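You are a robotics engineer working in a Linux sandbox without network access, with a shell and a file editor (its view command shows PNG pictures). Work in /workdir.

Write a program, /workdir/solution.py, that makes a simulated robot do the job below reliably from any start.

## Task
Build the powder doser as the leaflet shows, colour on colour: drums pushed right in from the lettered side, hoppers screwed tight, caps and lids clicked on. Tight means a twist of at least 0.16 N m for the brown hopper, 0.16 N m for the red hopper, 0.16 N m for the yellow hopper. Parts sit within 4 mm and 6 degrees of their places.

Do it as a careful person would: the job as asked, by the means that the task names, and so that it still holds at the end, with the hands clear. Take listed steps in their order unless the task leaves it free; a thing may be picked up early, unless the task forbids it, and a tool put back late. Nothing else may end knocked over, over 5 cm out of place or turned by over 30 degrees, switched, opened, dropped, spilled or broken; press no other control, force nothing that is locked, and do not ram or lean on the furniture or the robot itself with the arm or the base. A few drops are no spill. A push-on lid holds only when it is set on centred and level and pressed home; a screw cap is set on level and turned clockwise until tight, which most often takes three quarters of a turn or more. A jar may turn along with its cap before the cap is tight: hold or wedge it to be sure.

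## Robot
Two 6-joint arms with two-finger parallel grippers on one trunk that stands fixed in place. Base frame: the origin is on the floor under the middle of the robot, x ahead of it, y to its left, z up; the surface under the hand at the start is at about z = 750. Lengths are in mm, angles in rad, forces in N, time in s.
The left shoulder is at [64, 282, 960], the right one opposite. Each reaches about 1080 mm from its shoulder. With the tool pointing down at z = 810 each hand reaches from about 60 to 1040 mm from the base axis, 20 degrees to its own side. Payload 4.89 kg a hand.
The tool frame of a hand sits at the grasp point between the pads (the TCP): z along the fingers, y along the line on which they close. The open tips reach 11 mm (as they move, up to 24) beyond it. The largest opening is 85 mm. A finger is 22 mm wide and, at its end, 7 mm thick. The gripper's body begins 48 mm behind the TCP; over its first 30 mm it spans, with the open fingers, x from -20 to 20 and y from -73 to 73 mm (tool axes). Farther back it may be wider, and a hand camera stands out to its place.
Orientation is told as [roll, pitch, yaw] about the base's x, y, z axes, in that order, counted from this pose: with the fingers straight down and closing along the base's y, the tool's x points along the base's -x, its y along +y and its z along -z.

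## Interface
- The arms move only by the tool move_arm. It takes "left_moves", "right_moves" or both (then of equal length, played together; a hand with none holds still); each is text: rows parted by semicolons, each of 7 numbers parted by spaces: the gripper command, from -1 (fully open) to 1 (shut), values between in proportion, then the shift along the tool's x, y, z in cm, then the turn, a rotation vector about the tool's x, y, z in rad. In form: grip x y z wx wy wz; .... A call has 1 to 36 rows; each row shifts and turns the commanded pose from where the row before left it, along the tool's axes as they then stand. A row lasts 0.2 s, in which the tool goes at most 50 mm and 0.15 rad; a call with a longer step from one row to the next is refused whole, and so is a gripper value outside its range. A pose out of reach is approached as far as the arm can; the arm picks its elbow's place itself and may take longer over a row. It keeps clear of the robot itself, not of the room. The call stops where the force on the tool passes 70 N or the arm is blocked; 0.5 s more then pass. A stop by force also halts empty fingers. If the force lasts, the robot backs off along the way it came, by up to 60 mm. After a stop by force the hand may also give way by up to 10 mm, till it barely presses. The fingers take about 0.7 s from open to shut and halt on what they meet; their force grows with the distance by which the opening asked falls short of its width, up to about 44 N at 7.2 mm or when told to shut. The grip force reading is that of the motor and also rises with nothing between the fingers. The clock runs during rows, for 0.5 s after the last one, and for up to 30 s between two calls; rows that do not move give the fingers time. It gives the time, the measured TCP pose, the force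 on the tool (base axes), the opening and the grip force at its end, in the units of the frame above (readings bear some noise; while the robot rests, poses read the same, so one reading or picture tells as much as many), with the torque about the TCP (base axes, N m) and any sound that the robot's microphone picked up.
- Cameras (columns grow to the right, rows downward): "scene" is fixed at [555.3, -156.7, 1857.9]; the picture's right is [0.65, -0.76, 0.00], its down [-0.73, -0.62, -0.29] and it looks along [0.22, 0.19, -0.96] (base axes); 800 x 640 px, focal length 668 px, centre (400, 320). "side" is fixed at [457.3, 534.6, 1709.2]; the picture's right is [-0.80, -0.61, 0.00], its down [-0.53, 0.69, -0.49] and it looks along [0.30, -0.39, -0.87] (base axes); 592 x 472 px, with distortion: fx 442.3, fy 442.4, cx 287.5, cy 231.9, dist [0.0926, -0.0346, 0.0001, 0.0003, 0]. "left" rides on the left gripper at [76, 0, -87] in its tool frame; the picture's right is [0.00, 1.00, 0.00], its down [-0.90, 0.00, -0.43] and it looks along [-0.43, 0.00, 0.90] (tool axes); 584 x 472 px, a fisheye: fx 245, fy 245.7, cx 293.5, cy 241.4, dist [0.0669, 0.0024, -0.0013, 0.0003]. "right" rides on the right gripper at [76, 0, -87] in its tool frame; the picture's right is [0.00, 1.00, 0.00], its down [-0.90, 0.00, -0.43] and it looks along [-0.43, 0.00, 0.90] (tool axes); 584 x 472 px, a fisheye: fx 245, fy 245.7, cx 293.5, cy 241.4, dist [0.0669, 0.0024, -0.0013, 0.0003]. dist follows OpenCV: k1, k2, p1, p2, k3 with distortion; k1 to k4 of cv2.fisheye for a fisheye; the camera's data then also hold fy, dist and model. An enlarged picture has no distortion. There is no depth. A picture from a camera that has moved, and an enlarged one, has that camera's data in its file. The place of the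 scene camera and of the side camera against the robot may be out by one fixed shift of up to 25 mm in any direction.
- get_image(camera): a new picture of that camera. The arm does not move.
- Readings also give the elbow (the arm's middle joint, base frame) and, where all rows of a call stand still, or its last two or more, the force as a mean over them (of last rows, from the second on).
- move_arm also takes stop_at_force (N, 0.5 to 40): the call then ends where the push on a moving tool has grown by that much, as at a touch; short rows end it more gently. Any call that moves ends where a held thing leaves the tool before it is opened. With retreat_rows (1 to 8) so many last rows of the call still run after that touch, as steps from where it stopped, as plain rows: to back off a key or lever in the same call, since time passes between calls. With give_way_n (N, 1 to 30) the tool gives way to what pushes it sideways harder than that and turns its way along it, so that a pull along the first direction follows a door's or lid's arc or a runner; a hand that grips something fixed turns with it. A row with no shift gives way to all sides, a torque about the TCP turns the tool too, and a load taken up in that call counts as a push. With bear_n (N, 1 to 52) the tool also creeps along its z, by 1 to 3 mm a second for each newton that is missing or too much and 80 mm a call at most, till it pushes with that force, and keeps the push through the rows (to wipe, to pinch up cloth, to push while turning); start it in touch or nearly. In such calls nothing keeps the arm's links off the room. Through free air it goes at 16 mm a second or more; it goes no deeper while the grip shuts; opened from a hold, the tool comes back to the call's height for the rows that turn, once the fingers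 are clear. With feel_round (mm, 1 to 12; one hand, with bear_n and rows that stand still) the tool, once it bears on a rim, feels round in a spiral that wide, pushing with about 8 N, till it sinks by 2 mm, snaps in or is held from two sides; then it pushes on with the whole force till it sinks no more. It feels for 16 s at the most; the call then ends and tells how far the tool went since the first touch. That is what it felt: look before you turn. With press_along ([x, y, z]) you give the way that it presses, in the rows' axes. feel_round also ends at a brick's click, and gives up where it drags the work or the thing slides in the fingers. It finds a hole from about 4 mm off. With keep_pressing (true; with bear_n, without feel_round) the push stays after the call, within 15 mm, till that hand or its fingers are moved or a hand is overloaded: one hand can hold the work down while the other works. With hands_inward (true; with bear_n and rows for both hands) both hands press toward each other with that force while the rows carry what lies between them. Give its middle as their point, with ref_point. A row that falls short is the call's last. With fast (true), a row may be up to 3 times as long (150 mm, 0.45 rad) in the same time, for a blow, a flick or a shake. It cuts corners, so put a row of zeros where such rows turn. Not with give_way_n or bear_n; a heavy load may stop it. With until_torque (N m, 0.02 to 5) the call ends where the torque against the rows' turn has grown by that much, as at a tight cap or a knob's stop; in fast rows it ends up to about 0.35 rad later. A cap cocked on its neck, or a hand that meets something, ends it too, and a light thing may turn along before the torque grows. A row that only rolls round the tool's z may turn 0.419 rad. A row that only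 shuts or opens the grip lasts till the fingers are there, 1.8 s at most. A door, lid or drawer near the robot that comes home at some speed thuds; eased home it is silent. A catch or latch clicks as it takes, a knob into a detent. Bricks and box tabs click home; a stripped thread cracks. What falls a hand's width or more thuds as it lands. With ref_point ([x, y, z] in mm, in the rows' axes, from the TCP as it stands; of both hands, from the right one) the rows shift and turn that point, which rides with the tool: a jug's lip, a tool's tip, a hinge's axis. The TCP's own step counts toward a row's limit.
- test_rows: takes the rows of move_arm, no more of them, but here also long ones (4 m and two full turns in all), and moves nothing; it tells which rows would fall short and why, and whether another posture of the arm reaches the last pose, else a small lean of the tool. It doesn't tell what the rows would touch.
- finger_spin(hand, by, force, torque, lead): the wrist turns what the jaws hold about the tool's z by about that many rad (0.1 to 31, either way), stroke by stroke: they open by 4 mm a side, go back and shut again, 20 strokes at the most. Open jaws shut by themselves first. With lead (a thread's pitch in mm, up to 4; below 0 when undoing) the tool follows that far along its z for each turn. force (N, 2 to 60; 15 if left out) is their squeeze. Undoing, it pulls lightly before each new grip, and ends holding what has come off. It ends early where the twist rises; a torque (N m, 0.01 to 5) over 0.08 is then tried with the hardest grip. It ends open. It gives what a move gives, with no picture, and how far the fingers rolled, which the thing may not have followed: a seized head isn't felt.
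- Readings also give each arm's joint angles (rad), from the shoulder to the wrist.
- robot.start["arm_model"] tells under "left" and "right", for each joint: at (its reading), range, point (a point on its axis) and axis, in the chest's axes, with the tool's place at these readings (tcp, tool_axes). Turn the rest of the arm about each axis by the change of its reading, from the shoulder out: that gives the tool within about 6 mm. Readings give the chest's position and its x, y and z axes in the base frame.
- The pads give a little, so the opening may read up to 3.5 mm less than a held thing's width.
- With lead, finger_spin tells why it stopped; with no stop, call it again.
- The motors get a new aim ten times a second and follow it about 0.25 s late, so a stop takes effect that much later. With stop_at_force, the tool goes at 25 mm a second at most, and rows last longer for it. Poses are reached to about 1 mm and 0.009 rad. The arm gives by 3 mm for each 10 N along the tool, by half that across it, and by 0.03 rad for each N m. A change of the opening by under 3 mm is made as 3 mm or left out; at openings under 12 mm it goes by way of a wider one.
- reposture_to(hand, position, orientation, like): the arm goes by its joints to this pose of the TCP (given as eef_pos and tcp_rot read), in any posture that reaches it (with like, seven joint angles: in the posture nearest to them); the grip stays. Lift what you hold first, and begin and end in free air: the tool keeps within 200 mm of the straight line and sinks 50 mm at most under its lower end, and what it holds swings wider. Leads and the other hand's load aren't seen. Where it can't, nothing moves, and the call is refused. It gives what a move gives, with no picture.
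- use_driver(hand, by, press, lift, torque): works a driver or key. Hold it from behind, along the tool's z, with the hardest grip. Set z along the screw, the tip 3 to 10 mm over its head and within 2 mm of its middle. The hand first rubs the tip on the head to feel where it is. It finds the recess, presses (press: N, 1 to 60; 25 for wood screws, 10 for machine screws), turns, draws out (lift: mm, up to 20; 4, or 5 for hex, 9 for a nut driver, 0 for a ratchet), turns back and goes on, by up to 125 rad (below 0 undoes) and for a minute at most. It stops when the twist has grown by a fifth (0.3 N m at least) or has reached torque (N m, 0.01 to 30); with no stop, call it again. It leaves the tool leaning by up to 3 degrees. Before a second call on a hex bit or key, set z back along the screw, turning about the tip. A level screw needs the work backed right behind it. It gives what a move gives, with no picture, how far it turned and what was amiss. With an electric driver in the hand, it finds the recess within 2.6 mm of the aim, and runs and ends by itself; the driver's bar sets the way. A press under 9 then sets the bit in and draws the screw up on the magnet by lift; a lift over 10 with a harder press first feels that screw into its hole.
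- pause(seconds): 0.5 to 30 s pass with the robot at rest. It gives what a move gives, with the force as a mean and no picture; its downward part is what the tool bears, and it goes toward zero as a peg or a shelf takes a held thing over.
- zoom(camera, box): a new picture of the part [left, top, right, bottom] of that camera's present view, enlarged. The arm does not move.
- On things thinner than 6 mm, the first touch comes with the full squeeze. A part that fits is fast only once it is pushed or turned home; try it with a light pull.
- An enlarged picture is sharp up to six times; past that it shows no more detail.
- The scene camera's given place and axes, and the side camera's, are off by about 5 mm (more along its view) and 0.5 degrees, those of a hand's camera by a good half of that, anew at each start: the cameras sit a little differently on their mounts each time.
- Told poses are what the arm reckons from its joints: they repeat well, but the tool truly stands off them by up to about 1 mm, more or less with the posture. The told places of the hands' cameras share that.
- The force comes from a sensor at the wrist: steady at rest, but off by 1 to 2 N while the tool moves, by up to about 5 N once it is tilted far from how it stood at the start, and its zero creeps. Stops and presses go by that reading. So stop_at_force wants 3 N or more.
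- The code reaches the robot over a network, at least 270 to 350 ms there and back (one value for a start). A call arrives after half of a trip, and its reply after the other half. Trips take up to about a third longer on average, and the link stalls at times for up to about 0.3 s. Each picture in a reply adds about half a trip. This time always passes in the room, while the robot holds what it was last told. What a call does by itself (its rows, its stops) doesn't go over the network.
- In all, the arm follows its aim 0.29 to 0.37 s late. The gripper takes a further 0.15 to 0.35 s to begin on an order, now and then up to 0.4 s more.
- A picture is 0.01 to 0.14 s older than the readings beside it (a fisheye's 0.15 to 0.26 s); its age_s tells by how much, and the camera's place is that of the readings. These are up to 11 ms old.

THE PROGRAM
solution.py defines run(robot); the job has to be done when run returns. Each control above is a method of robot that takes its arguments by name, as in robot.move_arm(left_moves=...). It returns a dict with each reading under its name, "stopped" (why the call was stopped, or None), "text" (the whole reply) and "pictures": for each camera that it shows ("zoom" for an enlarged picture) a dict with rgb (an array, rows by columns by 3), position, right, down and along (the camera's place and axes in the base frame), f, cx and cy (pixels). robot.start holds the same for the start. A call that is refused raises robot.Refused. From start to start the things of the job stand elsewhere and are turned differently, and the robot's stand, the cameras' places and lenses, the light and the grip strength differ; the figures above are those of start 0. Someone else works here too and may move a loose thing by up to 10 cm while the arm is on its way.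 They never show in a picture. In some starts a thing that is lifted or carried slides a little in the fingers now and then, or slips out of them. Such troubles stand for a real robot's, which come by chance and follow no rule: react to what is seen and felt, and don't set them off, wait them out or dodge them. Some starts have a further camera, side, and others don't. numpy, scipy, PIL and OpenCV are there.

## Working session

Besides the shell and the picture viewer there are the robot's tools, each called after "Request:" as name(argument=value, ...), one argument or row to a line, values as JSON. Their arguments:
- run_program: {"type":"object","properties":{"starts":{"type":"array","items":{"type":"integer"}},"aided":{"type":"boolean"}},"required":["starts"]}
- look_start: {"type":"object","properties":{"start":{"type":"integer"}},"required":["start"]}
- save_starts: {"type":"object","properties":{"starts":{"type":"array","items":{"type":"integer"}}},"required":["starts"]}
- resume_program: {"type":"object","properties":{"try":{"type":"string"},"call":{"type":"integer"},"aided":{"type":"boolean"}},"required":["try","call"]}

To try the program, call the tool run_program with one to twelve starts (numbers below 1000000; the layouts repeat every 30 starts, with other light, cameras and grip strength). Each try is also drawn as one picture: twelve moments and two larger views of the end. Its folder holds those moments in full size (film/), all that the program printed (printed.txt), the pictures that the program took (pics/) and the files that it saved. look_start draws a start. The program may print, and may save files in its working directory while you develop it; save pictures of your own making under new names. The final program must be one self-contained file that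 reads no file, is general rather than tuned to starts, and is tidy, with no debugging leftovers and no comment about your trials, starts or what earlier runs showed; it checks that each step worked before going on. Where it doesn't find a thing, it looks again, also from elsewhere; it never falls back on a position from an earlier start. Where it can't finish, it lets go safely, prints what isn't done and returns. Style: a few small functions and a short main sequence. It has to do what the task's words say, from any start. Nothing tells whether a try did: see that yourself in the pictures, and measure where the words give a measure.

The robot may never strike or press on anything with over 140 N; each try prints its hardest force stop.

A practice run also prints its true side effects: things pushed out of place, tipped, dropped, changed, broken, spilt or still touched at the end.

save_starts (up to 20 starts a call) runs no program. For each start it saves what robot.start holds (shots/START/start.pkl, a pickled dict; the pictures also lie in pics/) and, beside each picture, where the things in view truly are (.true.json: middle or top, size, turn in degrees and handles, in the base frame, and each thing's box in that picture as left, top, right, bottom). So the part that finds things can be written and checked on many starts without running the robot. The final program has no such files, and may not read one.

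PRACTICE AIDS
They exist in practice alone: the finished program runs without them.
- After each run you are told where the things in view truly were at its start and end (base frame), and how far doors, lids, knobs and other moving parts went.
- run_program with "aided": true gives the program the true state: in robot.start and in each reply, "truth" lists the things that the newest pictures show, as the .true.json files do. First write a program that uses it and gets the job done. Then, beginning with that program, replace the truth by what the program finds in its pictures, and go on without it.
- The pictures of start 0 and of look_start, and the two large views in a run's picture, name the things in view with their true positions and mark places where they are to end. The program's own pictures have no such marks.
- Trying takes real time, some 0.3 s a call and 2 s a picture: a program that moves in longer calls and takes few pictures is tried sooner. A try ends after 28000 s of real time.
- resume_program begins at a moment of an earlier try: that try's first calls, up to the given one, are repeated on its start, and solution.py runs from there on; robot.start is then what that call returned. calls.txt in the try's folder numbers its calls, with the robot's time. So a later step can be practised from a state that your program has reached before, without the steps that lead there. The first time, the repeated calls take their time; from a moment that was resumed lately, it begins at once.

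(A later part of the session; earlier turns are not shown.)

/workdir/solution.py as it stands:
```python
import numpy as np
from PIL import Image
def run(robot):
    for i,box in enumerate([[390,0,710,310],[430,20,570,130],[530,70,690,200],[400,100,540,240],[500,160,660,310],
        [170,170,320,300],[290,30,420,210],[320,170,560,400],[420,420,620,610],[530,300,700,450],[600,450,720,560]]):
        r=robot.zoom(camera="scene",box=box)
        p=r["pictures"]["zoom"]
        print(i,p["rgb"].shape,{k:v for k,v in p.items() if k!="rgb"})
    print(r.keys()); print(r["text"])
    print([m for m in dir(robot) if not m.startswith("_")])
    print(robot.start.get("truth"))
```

```bash
mkdir -p /workdir/dev; cd /workdir
cat > dev/base.py <<'EOF'
import numpy as np, time, pickle
from scipy.spatial.transform import Rotation as Rot
DOWN=np.diag([-1.,1.,-1.])
def pose(p,R=np.eye(3)):
    T=np.eye(4);T[:3,:3]=R;T[:3,3]=p;return T
def rv(v): return Rot.from_rotvec(v).as_matrix()
def tool(p,yaw=0,tilt=0,roll=0):
    return pose(p,Rot.from_euler('xyz',[roll,-tilt,yaw]).as_matrix()@DOWN)
class Arm:
    def __init__(s,robot,side):
        s.r=robot;s.side=side;s.read(robot.start);s.grip=-1;s.cmd=s.T.copy()
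    def read(s,rep):
        s.rep=rep;k=s.side
        s.T=pose(rep[k+'_eef_pos'],Rot.from_euler('xyz',rep[k+'_tcp_rot']).as_matrix()@DOWN)
        s.F=np.array(rep[k+'_wrist_force']);s.M=np.array(rep[k+'_wrist_torque']);s.gap=rep[k+'_finger_gap'];s.q=rep[k+'_joint angles']
    def rows(s,goals,step=40,turn=0.13):
        out=[];cur=s.cmd
        for G in goals:
            d=G[:3,3]-cur[:3,3];w=Rot.from_matrix(cur[:3,:3].T@G[:3,:3]).as_rotvec()
            n=max(1,int(np.ceil(max(np.linalg.norm(d)/step,np.linalg.norm(w)/turn))))
            R=cur[:3,:3]
            for i in range(n):
                out.append([s.grip,*(R.T@d/n/10),*(w/n)]);R=R@rv(w/n)
            cur=G
        return out
    def send(s,rows,**kw):
        for i in range(0,len(rows),36):
            t=time.time()
            rep=s.r.move_arm(**{s.side+'_moves':';'.join(' '.join(f'{v:.5f}' for v in r) for r in rows[i:i+36])},**kw)
            s.read(rep)
            print(s.side,len(rows[i:i+36]),'rows',kw,'real %.1f'%(time.time()-t),'t',rep['time_s'],s.T[:3,3],rep[s.side+'_tcp_rot'],'F',s.F,'M',s.M,'gap',s.gap,rep[s.side+'_finger_force'],rep['stopped'])
            if rep['stopped']: break
        return rep
    def go(s,*goals,step=40,turn=0.13,**kw):
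        rep=s.send(s.rows(goals,step,turn),**kw)
        s.cmd=s.T.copy() if rep['stopped'] else goals[-1].copy()
        return rep
    def jaw(s,mm,n=1):
        s.grip=float(np.clip(1-2*mm/85,-1,1))
        return s.send([[s.grip,0,0,0,0,0,0]]*n)
EOF
cat dev/base.py - > solution.py <<'EOF'
def run(robot):
    L=Arm(robot,'left');R=Arm(robot,'right')
    rep=L.go(tool([700,200,950]))
    print(rep['text']);print(rep.keys(),type(rep['pictures']),list(rep['pictures']))
    for i in range(3): L.go(tool([700,200,950]))
    L.go(tool([700,200,950],yaw=1.5));L.go(tool([700,200,950],yaw=0,tilt=.5))
    L.go(tool([700,200,950]))
    t=time.time();rep=robot.get_image(camera='left');print('img',time.time()-t,rep.keys())
    t=time.time();rep=robot.zoom(camera='left',box=[150,50,450,290]);print('zoom',time.time()-t,rep['text'],{k:v for k,v in rep['pictures']['zoom'].items() if k!='rgb'})
    t=time.time();rep=robot.pause(seconds=10);print('pause',time.time()-t,rep['text'])
    for g in [60,40,20,10,0]:
        L.jaw(g)
        robot.zoom(camera='left',box=[150,200,450,440])
    L.jaw(85)
    t=time.time();rep=robot.test_rows(left_moves='-1 -30 0 0 0 0 0');print('test',time.time()-t,rep)
    t=time.time();rep=robot.reposture_to(hand='left',position=[600,300,1000],orientation=[0,0,0]);print('repo',time.time()-t,rep['text'])
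EOF
```

```text
(no output)
```

Request:
run_program(
  starts=[0],
)

```text
start 0: the program ran to its end; ended at 40 s after 23 calls; force stops 0; side effects: none; picture: runs/003_start0/film.png
truly, at the start (base frame, mm): doser plinth middle [864.0, 52.0, 758.0], turned -90.0 degrees; doser bridge middle [989.0, 56.0, 758.0], turned -91.0 degrees; beech upright middle [955.0, 265.0, 813.0], turned -90.0 degrees; beech upright middle [955.0, -165.0, 813.0], turned -90.0 degrees; portion cup middle [730.0, 295.0, 778.0], turned 104.0 degrees; brown valve housing middle [736.0, 109.0, 779.0], turned 140.0 degrees; dosing drum middle [723.0, 388.0, 770.0], turned -118.0 degrees; portion cup middle [1005.0, 339.0, 774.0], turned 64.0 degrees; red valve housing middle [692.0, -148.0, 779.0], turned -174.0 degrees; dosing drum middle [693.0, -233.0, 762.0], turned -166.0 degrees; portion cup middle [694.0, -18.0, 768.0], turned -156.0 degrees; yellow valve housing middle [684.0, -405.0, 779.0], turned -105.0 degrees; dosing drum middle [755.0, -295.0, 776.0], turned -90.0 degrees; black locking cap middle [1018.0, 406.0, 758.0], turned 152.0 degrees; black locking cap middle [904.0, -237.0, 768.0], turned -69.0 degrees; brown hopper middle [1086.0, 485.0, 778.0], turned -175.0 degrees
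truly, at the end (base frame, mm): doser plinth middle [864.0, 52.0, 758.0], turned -90.0 degrees; doser bridge middle [989.0, 56.0, 758.0], turned -91.0 degrees; beech upright middle [955.0, 265.0, 813.0], turned -90.0 degrees; beech upright middle [955.0, -165.0, 813.0], turned -90.0 degrees; portion cup middle [730.0, 295.0, 778.0], turned 104.0 degrees; brown valve housing middle [736.0, 109.0, 779.0], turned 140.0 degrees; dosing drum middle [723.0, 388.0, 770.0], turned -118.0 degrees; portion cup middle [1005.0, 339.0, 774.0], turned 64.0 degrees; red valve housing middle [692.0, -148.0, 779.0], turned -174.0 degrees; dosing drum middle [693.0, -233.0, 762.0], turned -166.0 degrees; portion cup middle [694.0, -18.0, 768.0], turned -156.0 degrees; yellow valve housing middle [684.0, -405.0, 779.0], turned -105.0 degrees; dosing drum middle [755.0, -295.0, 776.0], turned -90.0 degrees; black locking cap middle [1018.0, 406.0, 758.0], turned 152.0 degrees; black locking cap middle [904.0, -237.0, 768.0], turned -69.0 degrees; brown hopper middle [1086.0, 485.0, 778.0], turned -175.0 degrees
r_force: 0.2
left_joint angles: [0.131, 0.483, 0.0, 1.464, 1.953, 1.571, 0.134]
left_elbow: [255.1, 387.1, 1336.0]
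right_eef_pos: [587.2, -194.7, 1074.8]
right_tcp_rot: [0.0, 0.002, 0.0]
right_wrist_force: [0.0, -0.1, 0.2]
right_mean force: [0.13, 0.01, -0.02]
right_wrist_torque: [0.02, 0.0, -0.01]
right_finger_gap: 85.1
right_finger_force: 0.0
right_joint angles: [0.168, 0.168, 0.0, 1.564, 1.73, 1.571, 0.168]
right_elbow: [129.0, -401.1, 1378.9]
chest position: [0.0, 0.1, 959.9]
chest axes: [[1.0, 0.0, 0.0], [0.0, 1.0, 0.0], [0.0, 0.0, 1.0]]
left 1 rows {} real 1.6 t 27.6 [699.8 200.5 950.4] [-0.001, -0.005, 0.004] F [-0.3 -0.2 -0.1] M [ 0.03 -0.05  0.  ] gap 60.5 0.1 None
left 1 rows {} real 1.1 t 29.6 [699.8 200.5 950.4] [-0.001, -0.005, 0.004] F [-0.3 -0.2 -0.4] M [ 0.02 -0.04 -0.01] gap 40.5 0.2 None
left 1 rows {} real 1.0 t 31.7 [699.8 200.5 950.4] [-0.001, -0.005, 0.004] F [-0.4  0.  -0.2] M [ 0.01 -0.06 -0.01] gap 20.5 0.2 None
left 1 rows {} real 1.0 t 33.7 [699.8 200.5 950.4] [-0.001, -0.005, 0.004] F [-0.3 -0.1 -0.4] M [ 0.02 -0.05  0.  ] gap 10.3 0.1 None
left 1 rows {} real 1.1 t 35.8 [699.8 200.5 950.4] [-0.001, -0.005, 0.004] F [-0.4 -0.1 -0.2] M [ 0.01 -0.05  0.01] gap 0.0 31.5 None
left 1 rows {} real 1.4 t 38.2 [699.8 200.5 950.4] [-0.001, -0.005, 0.004] F [-0.2 -0.2 -0.2] M [ 0.03 -0.04  0.  ] gap 85.1 0.0 None
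test 2.699031114578247 {'stopped': None, 'text': 'left hand would fall short: row 1 (row 1: joint 3 at its end (1 is at the shoulder); short by 72.0 mm and 0.0 rad; no clear posture reaches the last pose from here)', 'left hand would fall short': 'row 1 (row 1: joint 3 at its end (1 is at the shoulder); short by 72.0 mm and 0.0 rad; no clear posture reaches the last pose from here)', 'pictures': {}}
repo 1.071852445602417 time_s: 40.1
left_eef_pos: [599.9, 299.8, 1000.0]
left_tcp_rot: [-0.003, -0.002, 0.002]
left_wrist_force: [-0.1, 0.2, -0.3]
left_wrist_torque: [-0.01, -0.01, 0.01]
left_finger_gap: 85.1
left_finger_force: 0.1
left_joint angles: [-0.026, 0.162, 0.0, 1.766, 1.93, 1.567, -0.024]
left_elbow: [129.0, 414.9, 1378.8]
right_eef_pos: [587.0, -194.4, 1074.8]
right_tcp_rot: [0.0, 0.002, 0.002]
right_wrist_force: [-0.1, -0.2, 0.1]
right_wrist_torque: [0.03, -0.02, -0.01]
right_finger_gap: 85.1
right_finger_force: 0.1
right_joint angles: [0.168, 0.168, 0.0, 1.564, 1.728, 1.571, 0.168]
right_elbow: [128.1, -400.9, 1379.2]
chest position: [0.0, 0.1, 959.9]
chest axes: [[1.0, 0.0002, 0.0], [-0.0002, 1.0, 0.0], [0.0, 0.0, 1.0]]
```

```bash
cd /workdir; d=$(ls -d runs/* | tail -1); cat $d/printed.txt | cut -c1-500; ls $d/pics; cat $d/calls.txt | cut -c1-150
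```

```text
left 4 rows {} real 1.0 t 1.7 [699.3 199.5 950.2] [0.002, 0.002, 0.0] F [-0.4  0.3 -0.1] M [-0.07 -0.06  0.01] gap 85.1 0.0 None
time_s: 1.7
left_eef_pos: [699.3, 199.5, 950.2]
left_tcp_rot: [0.002, 0.002, 0.0]
left_wrist_force: [-0.4, 0.3, -0.1]
left_wrist_torque: [-0.07, -0.06, 0.01]
left_finger_gap: 85.1
left_finger_force: 0.0
left_joint angles: [0.133, 0.485, 0.0, 1.459, 1.944, 1.573, 0.133]
left_elbow: [256.1, 386.9, 1336.1]
right_eef_pos: [587.2, -195.0, 1074.8]
right_tcp_rot: [0.0, 0.002, 0.0]
right_wrist_force: [0.1, 0.0, -0.1]
right_wrist_torque: [0.0, 0.01, 0.0]
right_finger_gap: 85.1
right_finger_force: 0.1
right_joint angles: [0.168, 0.168, 0.0, 1.564, 1.73, 1.571, 0.168]
right_elbow: [128.0, -401.1, 1379.0]
left joints allow a turn about the tool's z of: [3.142, -2.793]
chest position: [0.1, -0.0, 959.9]
chest axes: [[1.0, -0.0001, 0.0], [0.0001, 1.0, 0.0], [0.0, 0.0, 1.0]]
dict_keys(['stopped', 'text', 'time_s', 'left_eef_pos', 'left_tcp_rot', 'left_wrist_force', 'left_wrist_torque', 'left_finger_gap', 'left_finger_force', 'left_joint angles', 'left_elbow', 'right_eef_pos', 'right_tcp_rot', 'right_wrist_force', 'right_wrist_torque', 'right_finger_gap', 'right_finger_force', 'right_joint angles', 'right_elbow', "left joints allow a turn about the tool's z of", 'chest position', 'chest axes', 'pictures']) <class 'dict'> []
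left 1 rows {} real 0.7 t 2.9 [700.1 200.3 950. ] [0.0, 0.0, 0.0] F [-0.3  0.3 -0.2] M [-0.07 -0.05 -0.01] gap 85.1 0.1 None
left 1 rows {} real 0.6 t 4.1 [700.1 200.3 950. ] [0.0, 0.0, 0.0] F [-0.3  0.5 -0.3] M [-0.09 -0.05  0.  ] gap 85.1 0.2 None
left 1 rows {} real 0.6 t 5.3 [700.1 200.3 950. ] [0.0, 0.0, 0.0] F [-0.3  0.5 -0.2] M [-0.08 -0.04  0.  ] gap 85.1 0.0 None
left 12 rows {} real 2.4 t 8.7 [700.1 200.2 950.3] [0.0, 0.0, 1.503] F [-0.4 -0.2  0.1] M [ 0.03 -0.05  0.  ] gap 85.1 0.1 None
left 13 rows {} real 2.0 t 12.3 [699.6 200.3 950.4] [0.0, -0.506, 0.002] F [-0.4  0.3 -1.1] M [ 0.01 -0.15 -0.06] gap 85.1 0.0 None
left 4 rows {} real 1.7 t 14.1 [699.7 200.3 950.3] [-0.001, -0.003, 0.004] F [-0.2 -0.1 -0.4] M [ 0.02 -0.05 -0.01] gap 85.1 0.1 None
img 1.1557037830352783 dict_keys(['stopped', 'text', 'taken', 'pictures'])
zoom 1.1759631633758545 1.42 times; it has an f, cx and cy of its own {'position': array([ 622.4,  200.1, 1037. ]), 'right': array([-3.4e-03,  1.0e+00, -4.0e-04]), 'down': array([0.9011, 0.0032, 0.4337]), 'along': array([ 0.4337,  0.0012, -0.9011]), 'f': 348.4, 'cx': 275.6, 'cy': 440.6, 'age_s': 0.228}
pause 6.7209038734436035 time_s: 25.8
left_eef_pos: [699.8, 200.5, 950.4]
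left_tcp_rot: [-0.001, -0.005, 0.004]
left_wrist_force: [-0.3, -0.1, -0.2]
left_mean force: [-0.37, -0.11, -0.19]
left_wrist_torque: [0.0, -0.06, 0.0]
left_finger_gap: 85.1
left_finger_force: 0.2
left_joint angles: [0.131, 0.483, 0.0, 1.464, 1.953, 1.571, 0.134]
left_elbow: [255.1, 387.1, 1336.0]
right_eef_pos: [587.2, -194.7, 1074.8]
right_tcp_rot: [0.0, 0.002, 0.0]
right_wrist_force: [0.0, -0.1, 0.2]
right_mean force: [0.13, 0.01, -0.02]
right_wrist_torque: [0.02, 0.0, -0.01]
right_finger_gap: 85.1
right_finger_force: 0.0
right_joint angles: [0.168, 0.168, 0.0, 1.564, 1.73, 1.571, 0.168]
right_elbow: [129.0, -401.1, 1378.9]
chest position: [0.0, 0.1, 959.9]
chest axes: [[1.0, 0.0, 0.0], [0.0, 1.0, 0.0], [0.0, 0.0, 1.0]]
left 1 rows {} real 1.6 t 27.6 [699.8 200.5 950.4] [-0.001, -0.005, 0.004] F [-0.3 -0.2 -0.1] M [ 0.03 -0.05  0.  ] gap 60.5 0.1 None
left 1 rows {} real 1.1 t 29.6 [699.8 200.5 950.4] [-0.001, -0.005, 0.004] F [-0.3 -0.2 -0.4] M [ 0.02 -0.04 -0.01] gap 40.5 0.2 None
left 1 rows {} real 1.0 t 31.7 [699.8 200.5 950.4] [-0.001, -0.005, 0.004] F [-0.4  0.  -0.2] M [ 0.01 -0.06 -0.01] gap 20.5 0.2 None
left 1 rows {} real 1.0 t 33.7 [699.8 200.5 950.4] [-0.001, -0.005, 0.004] F [-0.3 -0.1 -0.4] M [ 0.02 -0.05  0.  ] gap 10.3 0.1 None
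left 1 rows {} real 1.1 t 35.8 [699.8 200.5 950.4] [-0.001, -0.005, 0.004] F [-0.4 -0.1 -0.2] M [ 0.01 -0.05  0.01] gap 0.0 31.5 None
left 1 rows {} real 1.4 t 38.2 [699.8 200.5 950.4] [-0.001, -0.005, 0.004] F [-0.2 -0.2 -0.2] M [ 0.03 -0.04  0.  ] gap 85.1 0.0 None
test 2.699031114578247 {'stopped': None, 'text': 'left hand would fall short: row 1 (row 1: joint 3 at its end (1 is at the shoulder); short by 72.0 mm and 0.0 rad; no clear posture reaches the last pose from here)', 'left hand would fall short': 'row 1 (row 1: joint 3 at its end (1 is at the shoulder); short by 72.0 mm and 0.0 rad; no clear posture reaches the last pose from here)', 'pictures': {}}
repo 1.071852445602417 time_s: 40.1
left_eef_pos: [599.9, 299.8, 1000.0]
left_tcp_rot: [-0.003, -0.002, 0.002]
left_wrist_force: [-0.1, 0.2, -0.3]
left_wrist_torque: [-0.01, -0.01, 0.01]
left_finger_gap: 85.1
left_finger_force: 0.1
left_joint angles: [-0.026, 0.162, 0.0, 1.766, 1.93, 1.567, -0.024]
left_elbow: [129.0, 414.9, 1378.8]
right_eef_pos: [587.0, -194.4, 1074.8]
right_tcp_rot: [0.0, 0.002, 0.002]
right_wrist_force: [-0.1, -0.2, 0.1]
right_wrist_torque: [0.03, -0.02, -0.01]
right_finger_gap: 85.1
right_finger_force: 0.1
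right_joint angles: [0.168, 0.168, 0.0, 1.564, 1.728, 1.571, 0.168]
right_elbow: [128.1, -400.9, 1379.2]
chest position: [0.0, 0.1, 959.9]
chest axes: [[1.0, 0.0002, 0.0], [-0.0002, 1.0, 0.0], [0.0, 0.0, 1.0]]
000_left.json
000_left.png
000_right.json
000_right.png
000_scene.json
000_scene.png
000_side.json
000_side.png
010_left.json
010_left.png
011_zoom.json
011_zoom.png
015_zoom.json
015_zoom.png
017_zoom.json
017_zoom.png
020_zoom.json
020_zoom.png
022_zoom.json
022_zoom.png
024_zoom.json
024_zoom.png
1 1.7 s move_arm
2 2.9 s move_arm
3 4.1 s move_arm
4 5.3 s move_arm
5 8.7 s move_arm
6 12.3 s move_arm
7 14.1 s move_arm
8 14.4 s get_image
9 14.8 s zoom
10 25.8 s pause
11 27.6 s move_arm
12 27.9 s zoom
13 29.6 s move_arm
14 29.9 s zoom
15 31.7 s move_arm
16 32.0 s zoom
17 33.7 s move_arm
18 34.0 s zoom
19 35.8 s move_arm
20 36.1 s zoom
21 38.2 s move_arm
22 38.5 s test_rows
23 40.1 s reposture_to
```

```bash
cd /workdir; cat > dev/mont.py <<'EOF'
import sys
from PIL import Image, ImageDraw
import os
def mont(files,out,cols=3,w=584):
    ims=[Image.open(f).convert('RGB') for f in files]
    h=int(w*ims[0].height/ims[0].width)
    rows=(len(ims)+cols-1)//cols
    W=Image.new('RGB',(cols*w,rows*h))
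    for i,im in enumerate(ims):
        im=im.resize((w,h),Image.LANCZOS);ImageDraw.Draw(im).text((3,3),os.path.basename(files[i]),fill=(0,255,0))
        W.paste(im,((i%cols)*w,(i//cols)*h))
    W.save(out)
if __name__=='__main__': mont(sys.argv[3:],'/tmp/m.png',int(sys.argv[1]),int(sys.argv[2]))
EOF
d=runs/003_start0/pics; python3 dev/mont.py 3 584 $d/010_left.png $d/011_zoom.png $d/015_zoom.png $d/017_zoom.png $d/020_zoom.png $d/024_zoom.png
```

```text
(no output)
```

View /tmp/m.png

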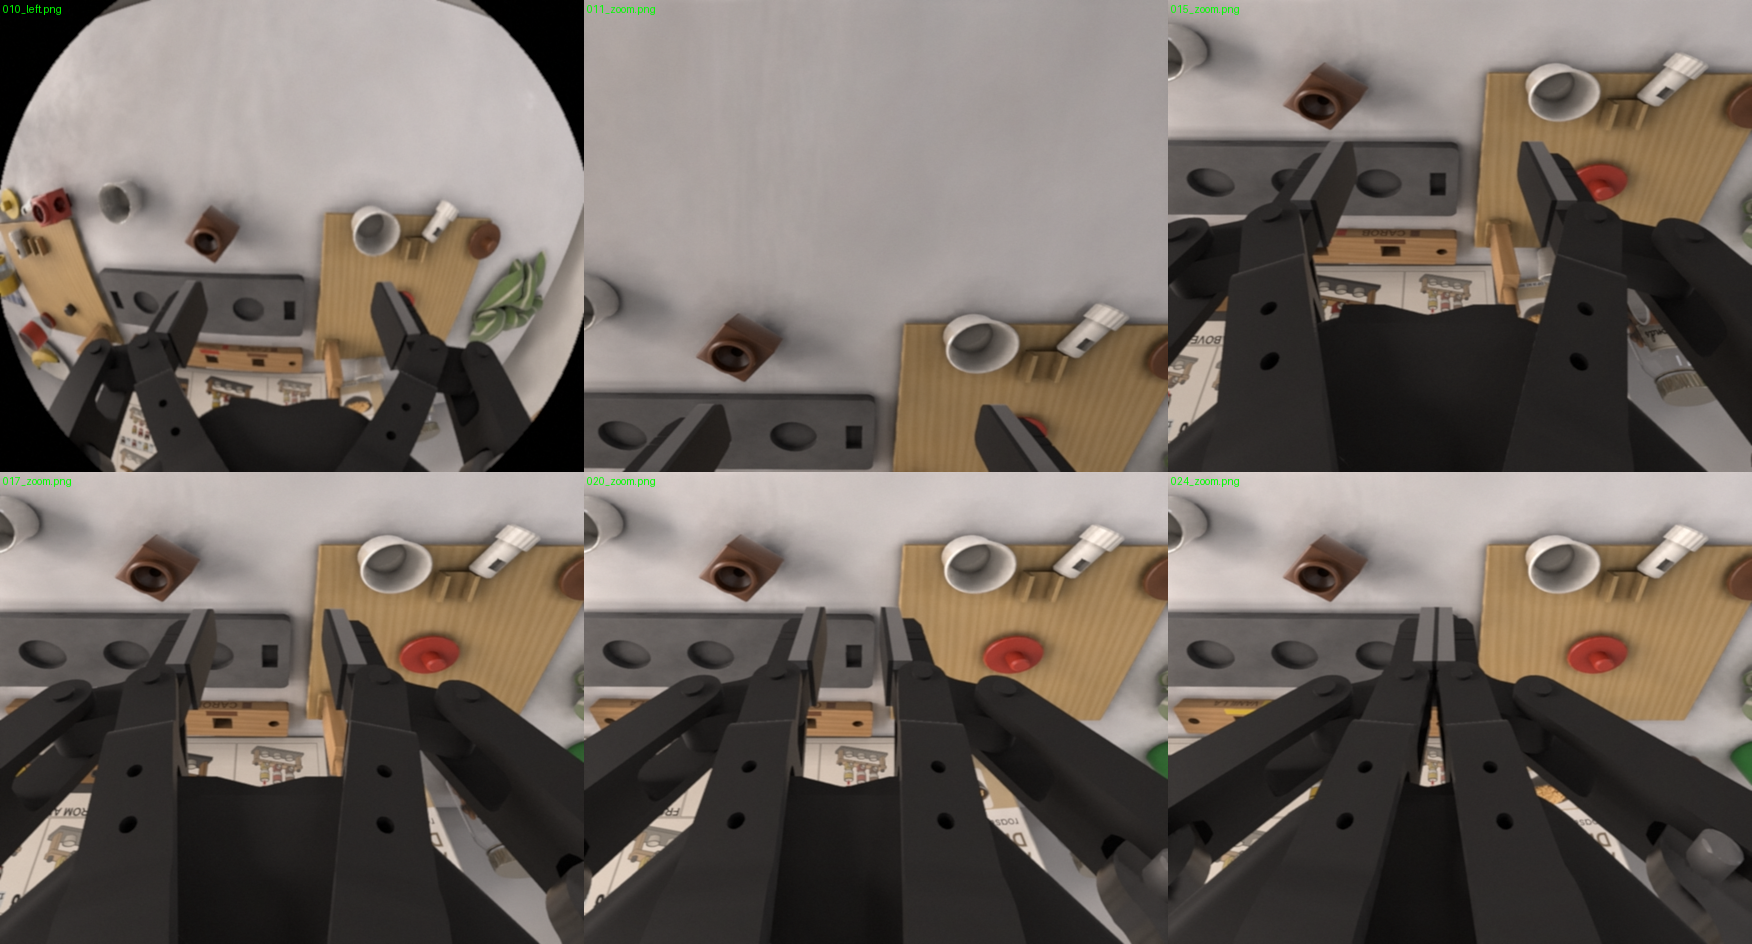

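```bash
cd /workdir
python3 - <<'EOF'
import pickle,numpy as np
from scipy.spatial.transform import Rotation as Rot
D=np.diag([-1.,1,-1])
for i in range(0,20,3):
    d=pickle.load(open(f'shots/{i}/start.pkl','rb'))
    for s in ('left','right'):
        R=Rot.from_euler('xyz',d[s+'_tcp_rot']).as_matrix()@D;p=d['pictures'][s]
        print(i,s,np.round(R.T@(p['position']-d[s+'_eef_pos']),1),np.round(R.T@p['along'],4),np.round(R.T@p['right'],4),p['f'],p['fy'],p['cx'],p['cy'],p['dist'],p['rgb'].shape)
EOF
cat >> dev/base.py <<'EOF'
def campose(p): return pose(p['position'],np.c_[p['right'],p['down'],p['along']])
def fisheye(pic,P):
    th=np.arctan2(np.hypot(P[...,0],P[...,1]),P[...,2]);k=pic['dist']
    r=th*(1+k[0]*th**2+k[1]*th**4+k[2]*th**6+k[3]*th**8)/np.maximum(np.hypot(P[...,0],P[...,1]),1e-9)
    return np.stack([pic['cx']+pic['f']*r*P[...,0],pic['cy']+pic['fy']*r*P[...,1]],-1)
def zoom_on(arm,p,size):
    pic=arm.r.start['pictures'][arm.side]
    T0=pose(arm.r.start[arm.side+'_eef_pos'],Rot.from_euler('xyz',arm.r.start[arm.side+'_tcp_rot']).as_matrix()@DOWN)
    C=arm.T@np.linalg.inv(T0)@campose(pic)
    P=C[:3,:3].T@(np.array(p)-C[:3,3]);u,v=fisheye(pic,P);h=245*size/np.linalg.norm(P)
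    box=[int(max(u-h*1.24,0)),int(max(v-h,0)),int(min(u+h*1.24,584)),int(min(v+h,472))]
    z=arm.r.zoom(camera=arm.side,box=box)['pictures']['zoom']
    print('zoom',box,z['f'],z['cx'],z['cy'],'target at',np.round(z['f']*P[:2]/P[2]+[z['cx'],z['cy']]))
    return z
def view_pose(p,dist,yaw,tilt,off=.35):
    T=tool([0,0,0],yaw,tilt)
    ray=np.array([-np.sin(off),0,np.cos(off)])
    T[:3,3]=np.array(p)-T[:3,:3]@(np.array([77,0,-87])+ray*dist)
    return T
EOF
cat dev/base.py - > solution.py <<'EOF'
def run(robot):
    L=Arm(robot,'left');R=Arm(robot,'right')
    R.go(tool([500,-450,1000]))
    def views(A,p,size,vs,dist=220):
        for yaw,tilt in vs:
            A.go(view_pose(p,dist,yaw,tilt)); zoom_on(A,p,size)
    V=[(0,-.35),(0,.6),(1.5,.6),(-1.5,.6)]
    views(L,[557,160,779],42,V,240)
    views(L,[525,267,768],40,V[:3],240)
    views(L,[616,357,776],36,V,240)
    views(L,[740,370,775],45,[(0,0),(0,.6),(-1.2,.5)],240)
    views(L,[818,268,813],65,[(0,0),(0,.6),(-1.2,.5)],260)
    views(L,[695,50,760],150,[(0,0),(1.5,0),(-1.5,0),(0,.5),(2.6,0)],300)
    views(L,[819,130,760],70,[(0,.2),(-.7,.5)],260)
    views(L,[695,150,760],70,[(0,0),(-.7,.5)],260)
    views(L,[871,460,782],55,[(0,0),(0,.5),(1.2,.3)],260)
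    L.go(tool([500,450,1000]))
    views(R,[782,-263,768],25,[(0,0),(0,.6)],220)
    views(R,[700,-470,785],65,[(0,0),(0,.5),(1.5,.4),(-1.5,.4)],260)
    views(R,[695,50,760],150,[(0,0),(1.5,0),(-1.5,0),(0,.5)],300)
EOF
```

```text
0 left [ 77.2  -0.3 -87. ] [-4.304e-01  8.000e-04  9.026e-01] [-2.e-04  1.e+00 -1.e-03] 245.0 245.7 293.5 241.4 [ 0.0669  0.0024 -0.0013  0.0003] (472, 584, 3)
0 right [ 77.4   0.  -86.2] [-4.303e-01  6.000e-04  9.026e-01] [ 3.e-04  1.e+00 -4.e-04] 245.0 245.7 293.5 241.4 [ 0.0669  0.0024 -0.0013  0.0003] (472, 584, 3)
3 left [ 75.8   1.1 -86.8] [-4.286e-01 -7.000e-04  9.035e-01] [8.0e-04 1.0e+00 1.2e-03] 245.0 245.7 293.5 241.4 [ 0.0669  0.0024 -0.0013  0.0003] (472, 584, 3)
3 right [ 75.7   1.  -86.2] [-4.292e-01 -5.000e-04  9.032e-01] [-2.e-04  1.e+00  5.e-04] 245.0 245.7 293.5 241.4 [ 0.0669  0.0024 -0.0013  0.0003] (472, 584, 3)
6 left [ 75.9   0.5 -87. ] [-0.4305  0.      0.9026] [-3.e-04  1.e+00 -2.e-04] 245.0 245.7 293.5 241.4 [ 0.0669  0.0024 -0.0013  0.0003] (472, 584, 3)
6 right [ 75.3   0.3 -86.9] [-4.305e-01 -2.000e-04  9.026e-01] [3.e-04 1.e+00 4.e-04] 245.0 245.7 293.5 241.4 [ 0.0669  0.0024 -0.0013  0.0003] (472, 584, 3)
9 left [ 76.5  -0.6 -86.9] [-0.432  -0.0016  0.9019] [2.0e-04 1.0e+00 1.9e-03] 245.0 245.7 293.5 241.4 [ 0.0669  0.0024 -0.0013  0.0003] (472, 584, 3)
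9 right [ 76.9  -0.5 -86.5] [-0.4309 -0.0013  0.9025] [7.0e-04 1.0e+00 1.8e-03] 245.0 245.7 293.5 241.4 [ 0.0669  0.0024 -0.0013  0.0003] (472, 584, 3)
12 left [ 76.9   0.2 -86.9] [-4.301e-01 -1.000e-04  9.028e-01] [9.e-04 1.e+00 6.e-04] 245.0 245.7 293.5 241.4 [ 0.0669  0.0024 -0.0013  0.0003] (472, 584, 3)
12 right [ 76.8   0.5 -86.8] [-4.293e-01  3.000e-04  9.032e-01] [ 8.e-04  1.e+00 -0.e+00] 245.0 245.7 293.5 241.4 [ 0.0669  0.0024 -0.0013  0.0003] (472, 584, 3)
15 left [ 75.8   0.  -86.7] [-4.315e-01 -8.000e-04  9.021e-01] [1.e-04 1.e+00 9.e-04] 245.0 245.7 293.5 241.4 [ 0.0669  0.0024 -0.0013  0.0003] (472, 584, 3)
15 right [ 76.2  -0.7 -86.3] [-4.323e-01 -7.000e-04  9.018e-01] [-3.e-04  1.e+00  6.e-04] 245.0 245.7 293.5 241.4 [ 0.0669  0.0024 -0.0013  0.0003] (472, 584, 3)
18 left [ 76.   -0.6 -87.2] [-4.295e-01 -1.000e-04  9.031e-01] [8.e-04 1.e+00 5.e-04] 245.0 245.7 293.5 241.4 [ 0.0669  0.0024 -0.0013  0.0003] (472, 584, 3)
18 right [ 76.4  -0.7 -86.4] [-4.294e-01 -3.000e-04  9.031e-01] [1.e-03 1.e+00 8.e-04] 245.0 245.7 293.5 241.4 [ 0.0669  0.0024 -0.0013  0.0003] (472, 584, 3)
```

Request:
run_program(
  starts=[14],
  aided=true,
)

```text
start 14: the program ran to its end; ended at 156 s after 80 calls; force stops 0; side effects: none; picture: runs/004_start14/film.png
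truly, at the start (base frame, mm): doser plinth middle [695.0, 50.0, 758.0], turned -90.0 degrees; doser bridge middle [819.0, 44.0, 758.0], turned -87.0 degrees; beech upright middle [818.0, 268.0, 813.0], turned -88.0 degrees; beech upright middle [805.0, -165.0, 813.0], turned -90.0 degrees; portion cup middle [618.0, 272.0, 778.0], turned -88.0 degrees; brown valve housing middle [557.0, 160.0, 779.0], turned 74.0 degrees; dosing drum middle [616.0, 357.0, 776.0], turned -88.0 degrees; portion cup middle [525.0, 267.0, 768.0], turned -13.0 degrees; red valve housing middle [587.0, -52.0, 779.0], turned 40.0 degrees; dosing drum middle [574.0, -186.0, 771.0], turned 61.0 degrees; portion cup middle [869.0, -239.0, 768.0], turned -56.0 degrees; yellow valve housing middle [879.0, -320.0, 779.0], turned 29.0 degrees; dosing drum middle [605.0, -295.0, 776.0], turned -90.0 degrees; black locking cap middle [833.0, 360.0, 768.0], turned 143.0 degrees; black locking cap middle [782.0, -263.0, 768.0], turned -58.0 degrees; brown hopper middle [871.0, 460.0, 782.0], turned -20.0 degrees
truly, at the end (base frame, mm): doser plinth middle [695.0, 50.0, 758.0], turned -90.0 degrees; doser bridge middle [819.0, 44.0, 758.0], turned -87.0 degrees; beech upright middle [818.0, 268.0, 813.0], turned -88.0 degrees; beech upright middle [805.0, -165.0, 813.0], turned -90.0 degrees; portion cup middle [618.0, 272.0, 778.0], turned -88.0 degrees; brown valve housing middle [557.0, 160.0, 779.0], turned 74.0 degrees; dosing drum middle [616.0, 357.0, 776.0], turned -88.0 degrees; portion cup middle [525.0, 267.0, 768.0], turned -13.0 degrees; red valve housing middle [587.0, -52.0, 779.0], turned 40.0 degrees; dosing drum middle [574.0, -186.0, 771.0], turned 61.0 degrees; portion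 cup middle [869.0, -239.0, 768.0], turned -56.0 degrees; yellow valve housing middle [879.0, -320.0, 779.0], turned 29.0 degrees; dosing drum middle [605.0, -295.0, 776.0], turned -90.0 degrees; black locking cap middle [833.0, 360.0, 768.0], turned 143.0 degrees; black locking cap middle [782.0, -263.0, 768.0], turned -58.0 degrees; brown hopper middle [871.0, 460.0, 782.0], turned -20.0 degrees
84.6 461.5 914.3] [0.0, -0.505, 0.002] F [-1.3  0.4 -0.5] M [-0.07 -0.2  -0.03] gap 85.1 0.1 None
zoom [227, 165, 355, 269] 1068.7 303.7 404.3 target at [295. 300.]
left 10 rows {} real 1.9 t 112.1 [850.2 407.4 929.5] [-0.003, -0.304, 1.204] F [-0.3 -0.5 -0.3] M [ 0.05 -0.08  0.01] gap 85.1 0.0 None
zoom [228, 163, 357, 267] 1058.2 296.5 412.3 target at [295. 302.]
left 10 rows {} real 2.0 t 115.6 [499.7 451.2 999.7] [0.002, -0.003, 0.0] F [0.4 0.1 0.2] M [-0.03  0.05  0.01] gap 85.1 0.1 None
right 9 rows {} real 2.1 t 119.2 [ 783.2 -263.4  888. ] [0.0, 0.0, 0.002] F [-0.1  0.3  0. ] M [-0.04 -0.01  0.01] gap 85.1 0.0 None
zoom [258, 189, 327, 245] 2036.6 300.3 497.7 target at [299. 300.]
right 5 rows {} real 1.8 t 122.5 [ 715.9 -262.5  866.7] [-0.002, -0.601, 0.002] F [ 1.1 -1.8 -1.6] M [ 0.21 -0.02  0.13] gap 85.1 0.1 None
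zoom [257, 189, 327, 245] 2009.0 304.2 495.4 target at [295. 303.]
right 6 rows {} real 1.4 t 125.1 [ 687.5 -469.7  941.9] [0.004, -0.004, -0.004] F [-0.2  0.1 -0.2] M [-0.02 -0.01  0.01] gap 85.1 0.1 None
zoom [215, 155, 368, 278] 880.2 299.9 388.8 target at [295. 302.]
right 4 rows {} real 1.2 t 127.3 [ 614.2 -469.3  915.7] [0.002, -0.502, -0.003] F [ 1.4 -1.4 -1.2] M [0.19 0.07 0.09] gap 85.1 0.0 None
zoom [215, 156, 368, 279] 880.2 299.9 384.9 target at [295. 301.]
right 12 rows {} real 2.3 t 131.1 [ 694.8 -541.5  924. ] [-0.001, -0.4, 1.505] F [ 0.9 -0.7 -0.8] M [0.17 0.14 0.08] gap 85.1 0.1 None
zoom [216, 155, 369, 279] 880.2 295.9 386.7 target at [293. 301.]
right 24 rows {} real 3.7 t 137.4 [ 694.9 -397.   924.7] [0.003, -0.396, -1.503] F [-0.5  0.8  0.4] M [-0.11 -0.09  0.  ] gap 85.1 0.1 None
zoom [216, 157, 368, 280] 887.4 297.9 381.8 target at [295. 300.]
right 12 rows {} real 2.2 t 141.3 [669.3  51.2 954.9] [-0.002, 0.0, 0.0] F [0.  0.  0.1] M [0. 0. 0.] gap 85.1 0.1 None
zoom [140, 94, 444, 340] 375.4 295.5 344.8 target at [294. 308.]
right 12 rows {} real 2.4 t 145.2 [693.5  25.1 954.9] [0.003, -0.002, 1.496] F [-0.2  0.3  0.1] M [-0.04 -0.01 -0.01] gap 85.1 0.0 None
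zoom [140, 93, 445, 339] 373.2 294.2 346.6 target at [293. 309.]
right 24 rows {} real 3.8 t 151.3 [693.8  76.4 955.6] [0.0, -0.002, -1.499] F [ 0.  -0.1  0.1] M [0.01 0.01 0.  ] gap 85.1 0.0 None
zoom [140, 95, 444, 339] 376.0 295.5 344.6 target at [294. 308.]
right 13 rows {} real 2.3 t 155.7 [579.   50.8 918.8] [0.002, -0.497, -0.002] F [ 1.5 -1.5 -0.5] M [0.21 0.14 0.1 ] gap 85.1 0.1 None
zoom [140, 95, 444, 340] 376.0 295.5 343.7 target at [294. 308.]
```

```bash
cd /workdir; d=$(ls -d runs/* | tail -1); echo $d; grep zoom $d/printed.txt | head -12; ls $d/pics/*zoom.png | wc -l;  python3 dev/mont.py 4 480 $(ls $d/pics/*zoom.png | head -12)
```

```text
runs/004_start14
zoom [239, 176, 346, 262] 1294.8 297.3 414.7 target at [296. 297.]
zoom [240, 175, 346, 261] 1306.2 294.7 421.3 target at [292. 300.]
zoom [239, 175, 346, 261] 1293.4 297.5 420.0 target at [295. 297.]
zoom [240, 175, 346, 260] 1306.2 294.7 424.2 target at [295. 299.]
zoom [242, 178, 343, 259] 1375.8 297.6 424.8 target at [296. 299.]
zoom [242, 178, 343, 259] 1375.8 297.6 424.8 target at [293. 298.]
zoom [241, 176, 342, 258] 1372.7 303.6 433.6 target at [296. 302.]
zoom [247, 181, 338, 255] 1532.1 298.3 442.2 target at [297. 300.]
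zoom [247, 181, 338, 255] 1532.1 298.3 442.2 target at [294. 299.]
zoom [246, 181, 337, 254] 1532.1 305.0 445.5 target at [296. 298.]
zoom [248, 181, 339, 255] 1534.0 291.8 442.4 target at [293. 300.]
zoom [235, 172, 349, 264] 1210.3 299.9 412.7 target at [297. 299.]
39
```

View /tmp/m.png

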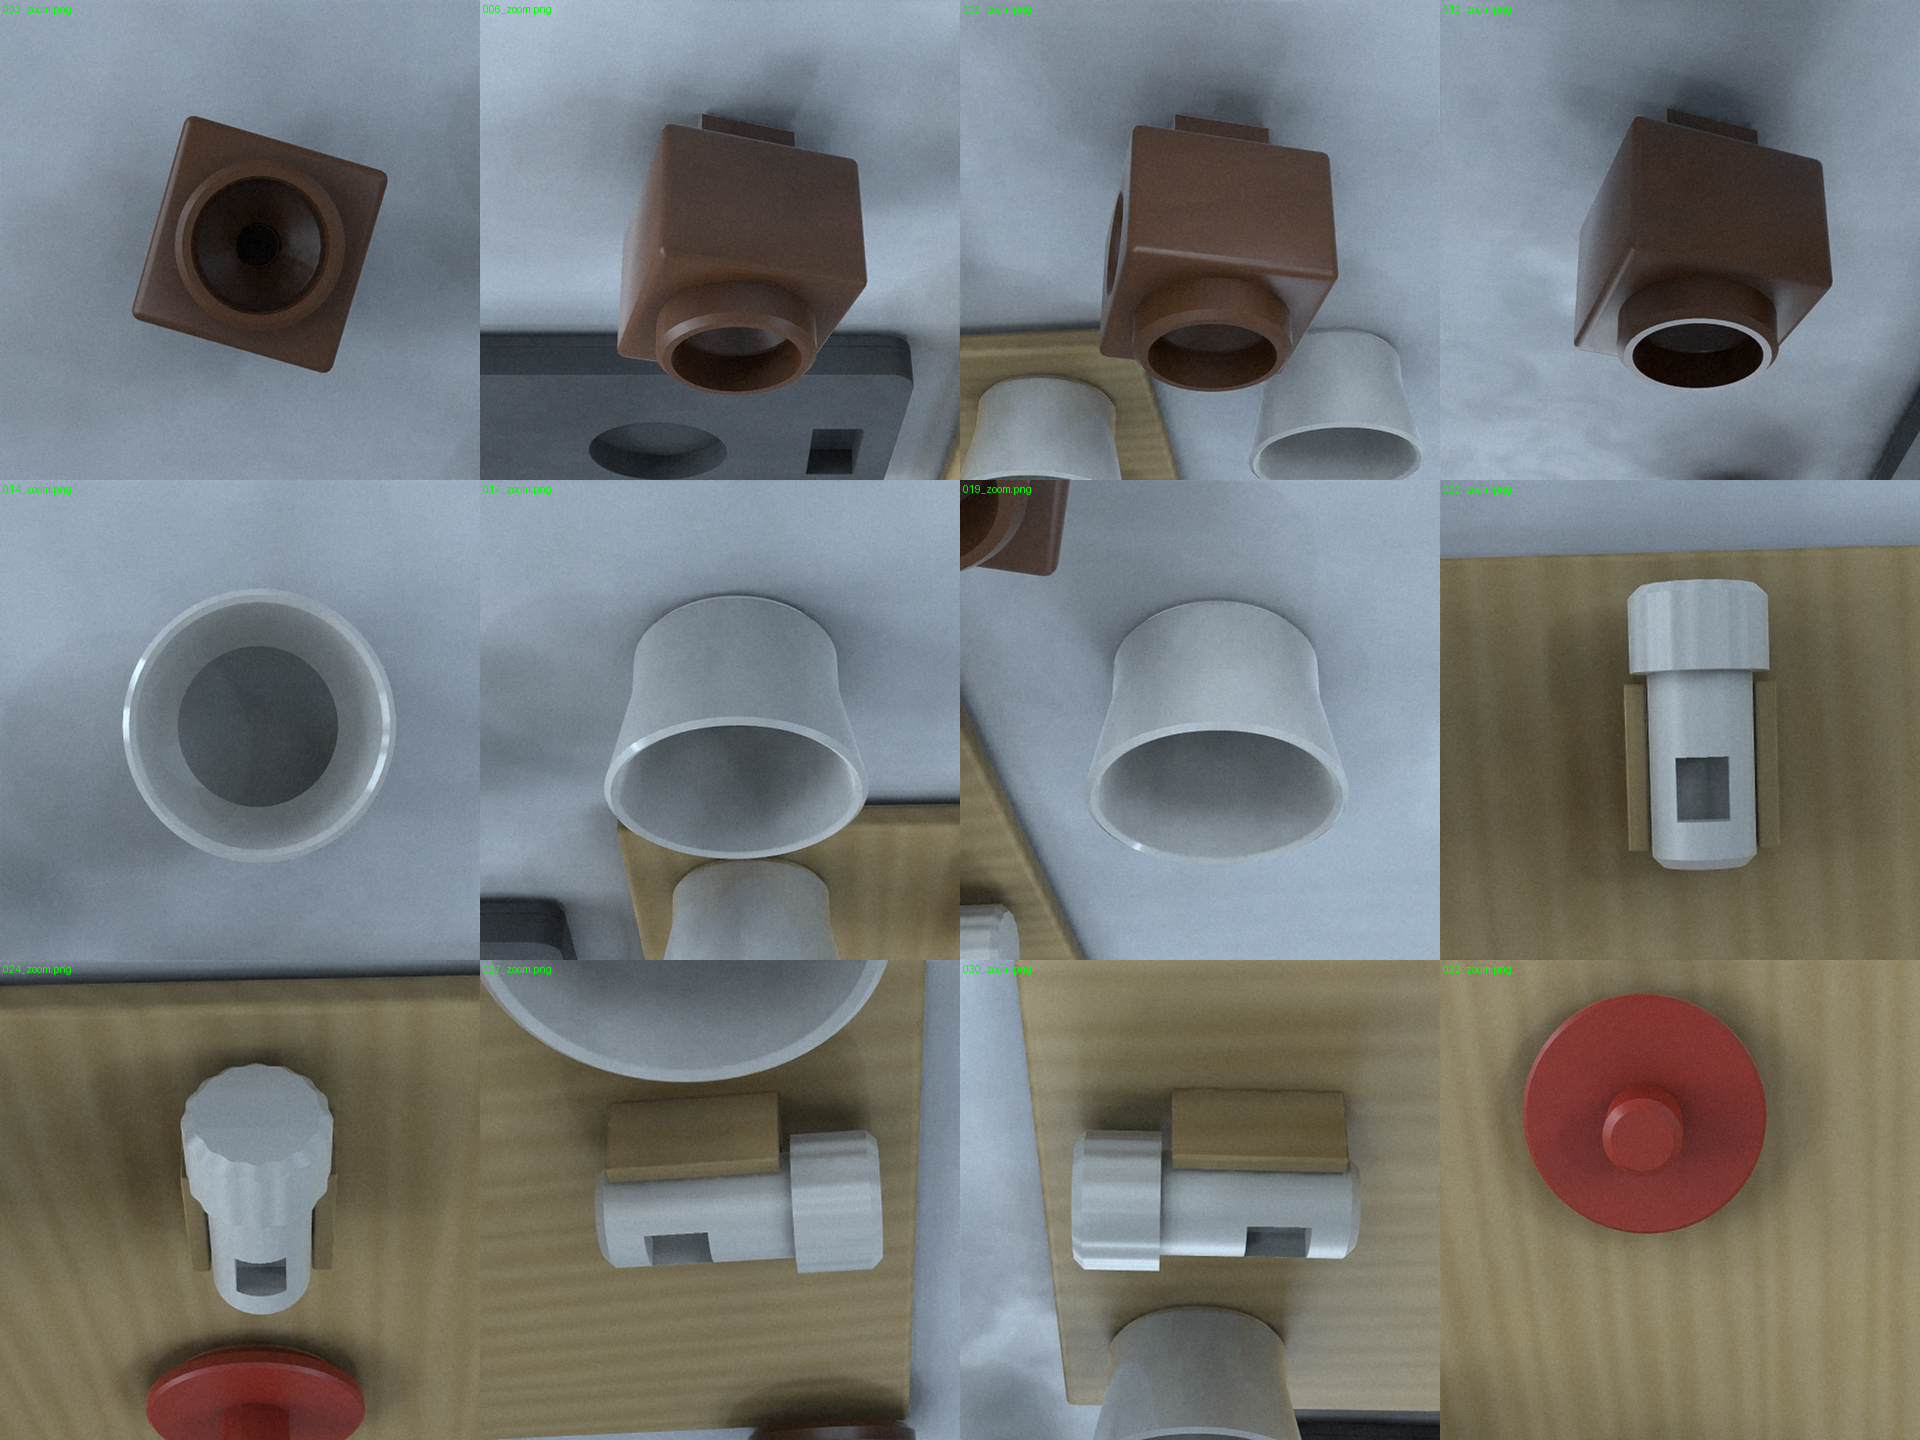

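```bash
cd /workdir; d=runs/004_start14; python3 -c "
from PIL import Image;print(Image.open('$d/pics/003_zoom.png').size, Image.open('runs/003_start0/pics/011_zoom.png').size)"; python3 dev/mont.py 4 480 $(ls $d/pics/*zoom.png | tail -n +13 | head -12); cp /tmp/m.png /tmp/m1.png;  python3 dev/mont.py 4 480 $(ls $d/pics/*zoom.png | tail -n +25 | head -12)
```

```text
(584, 584) (584, 584)
```

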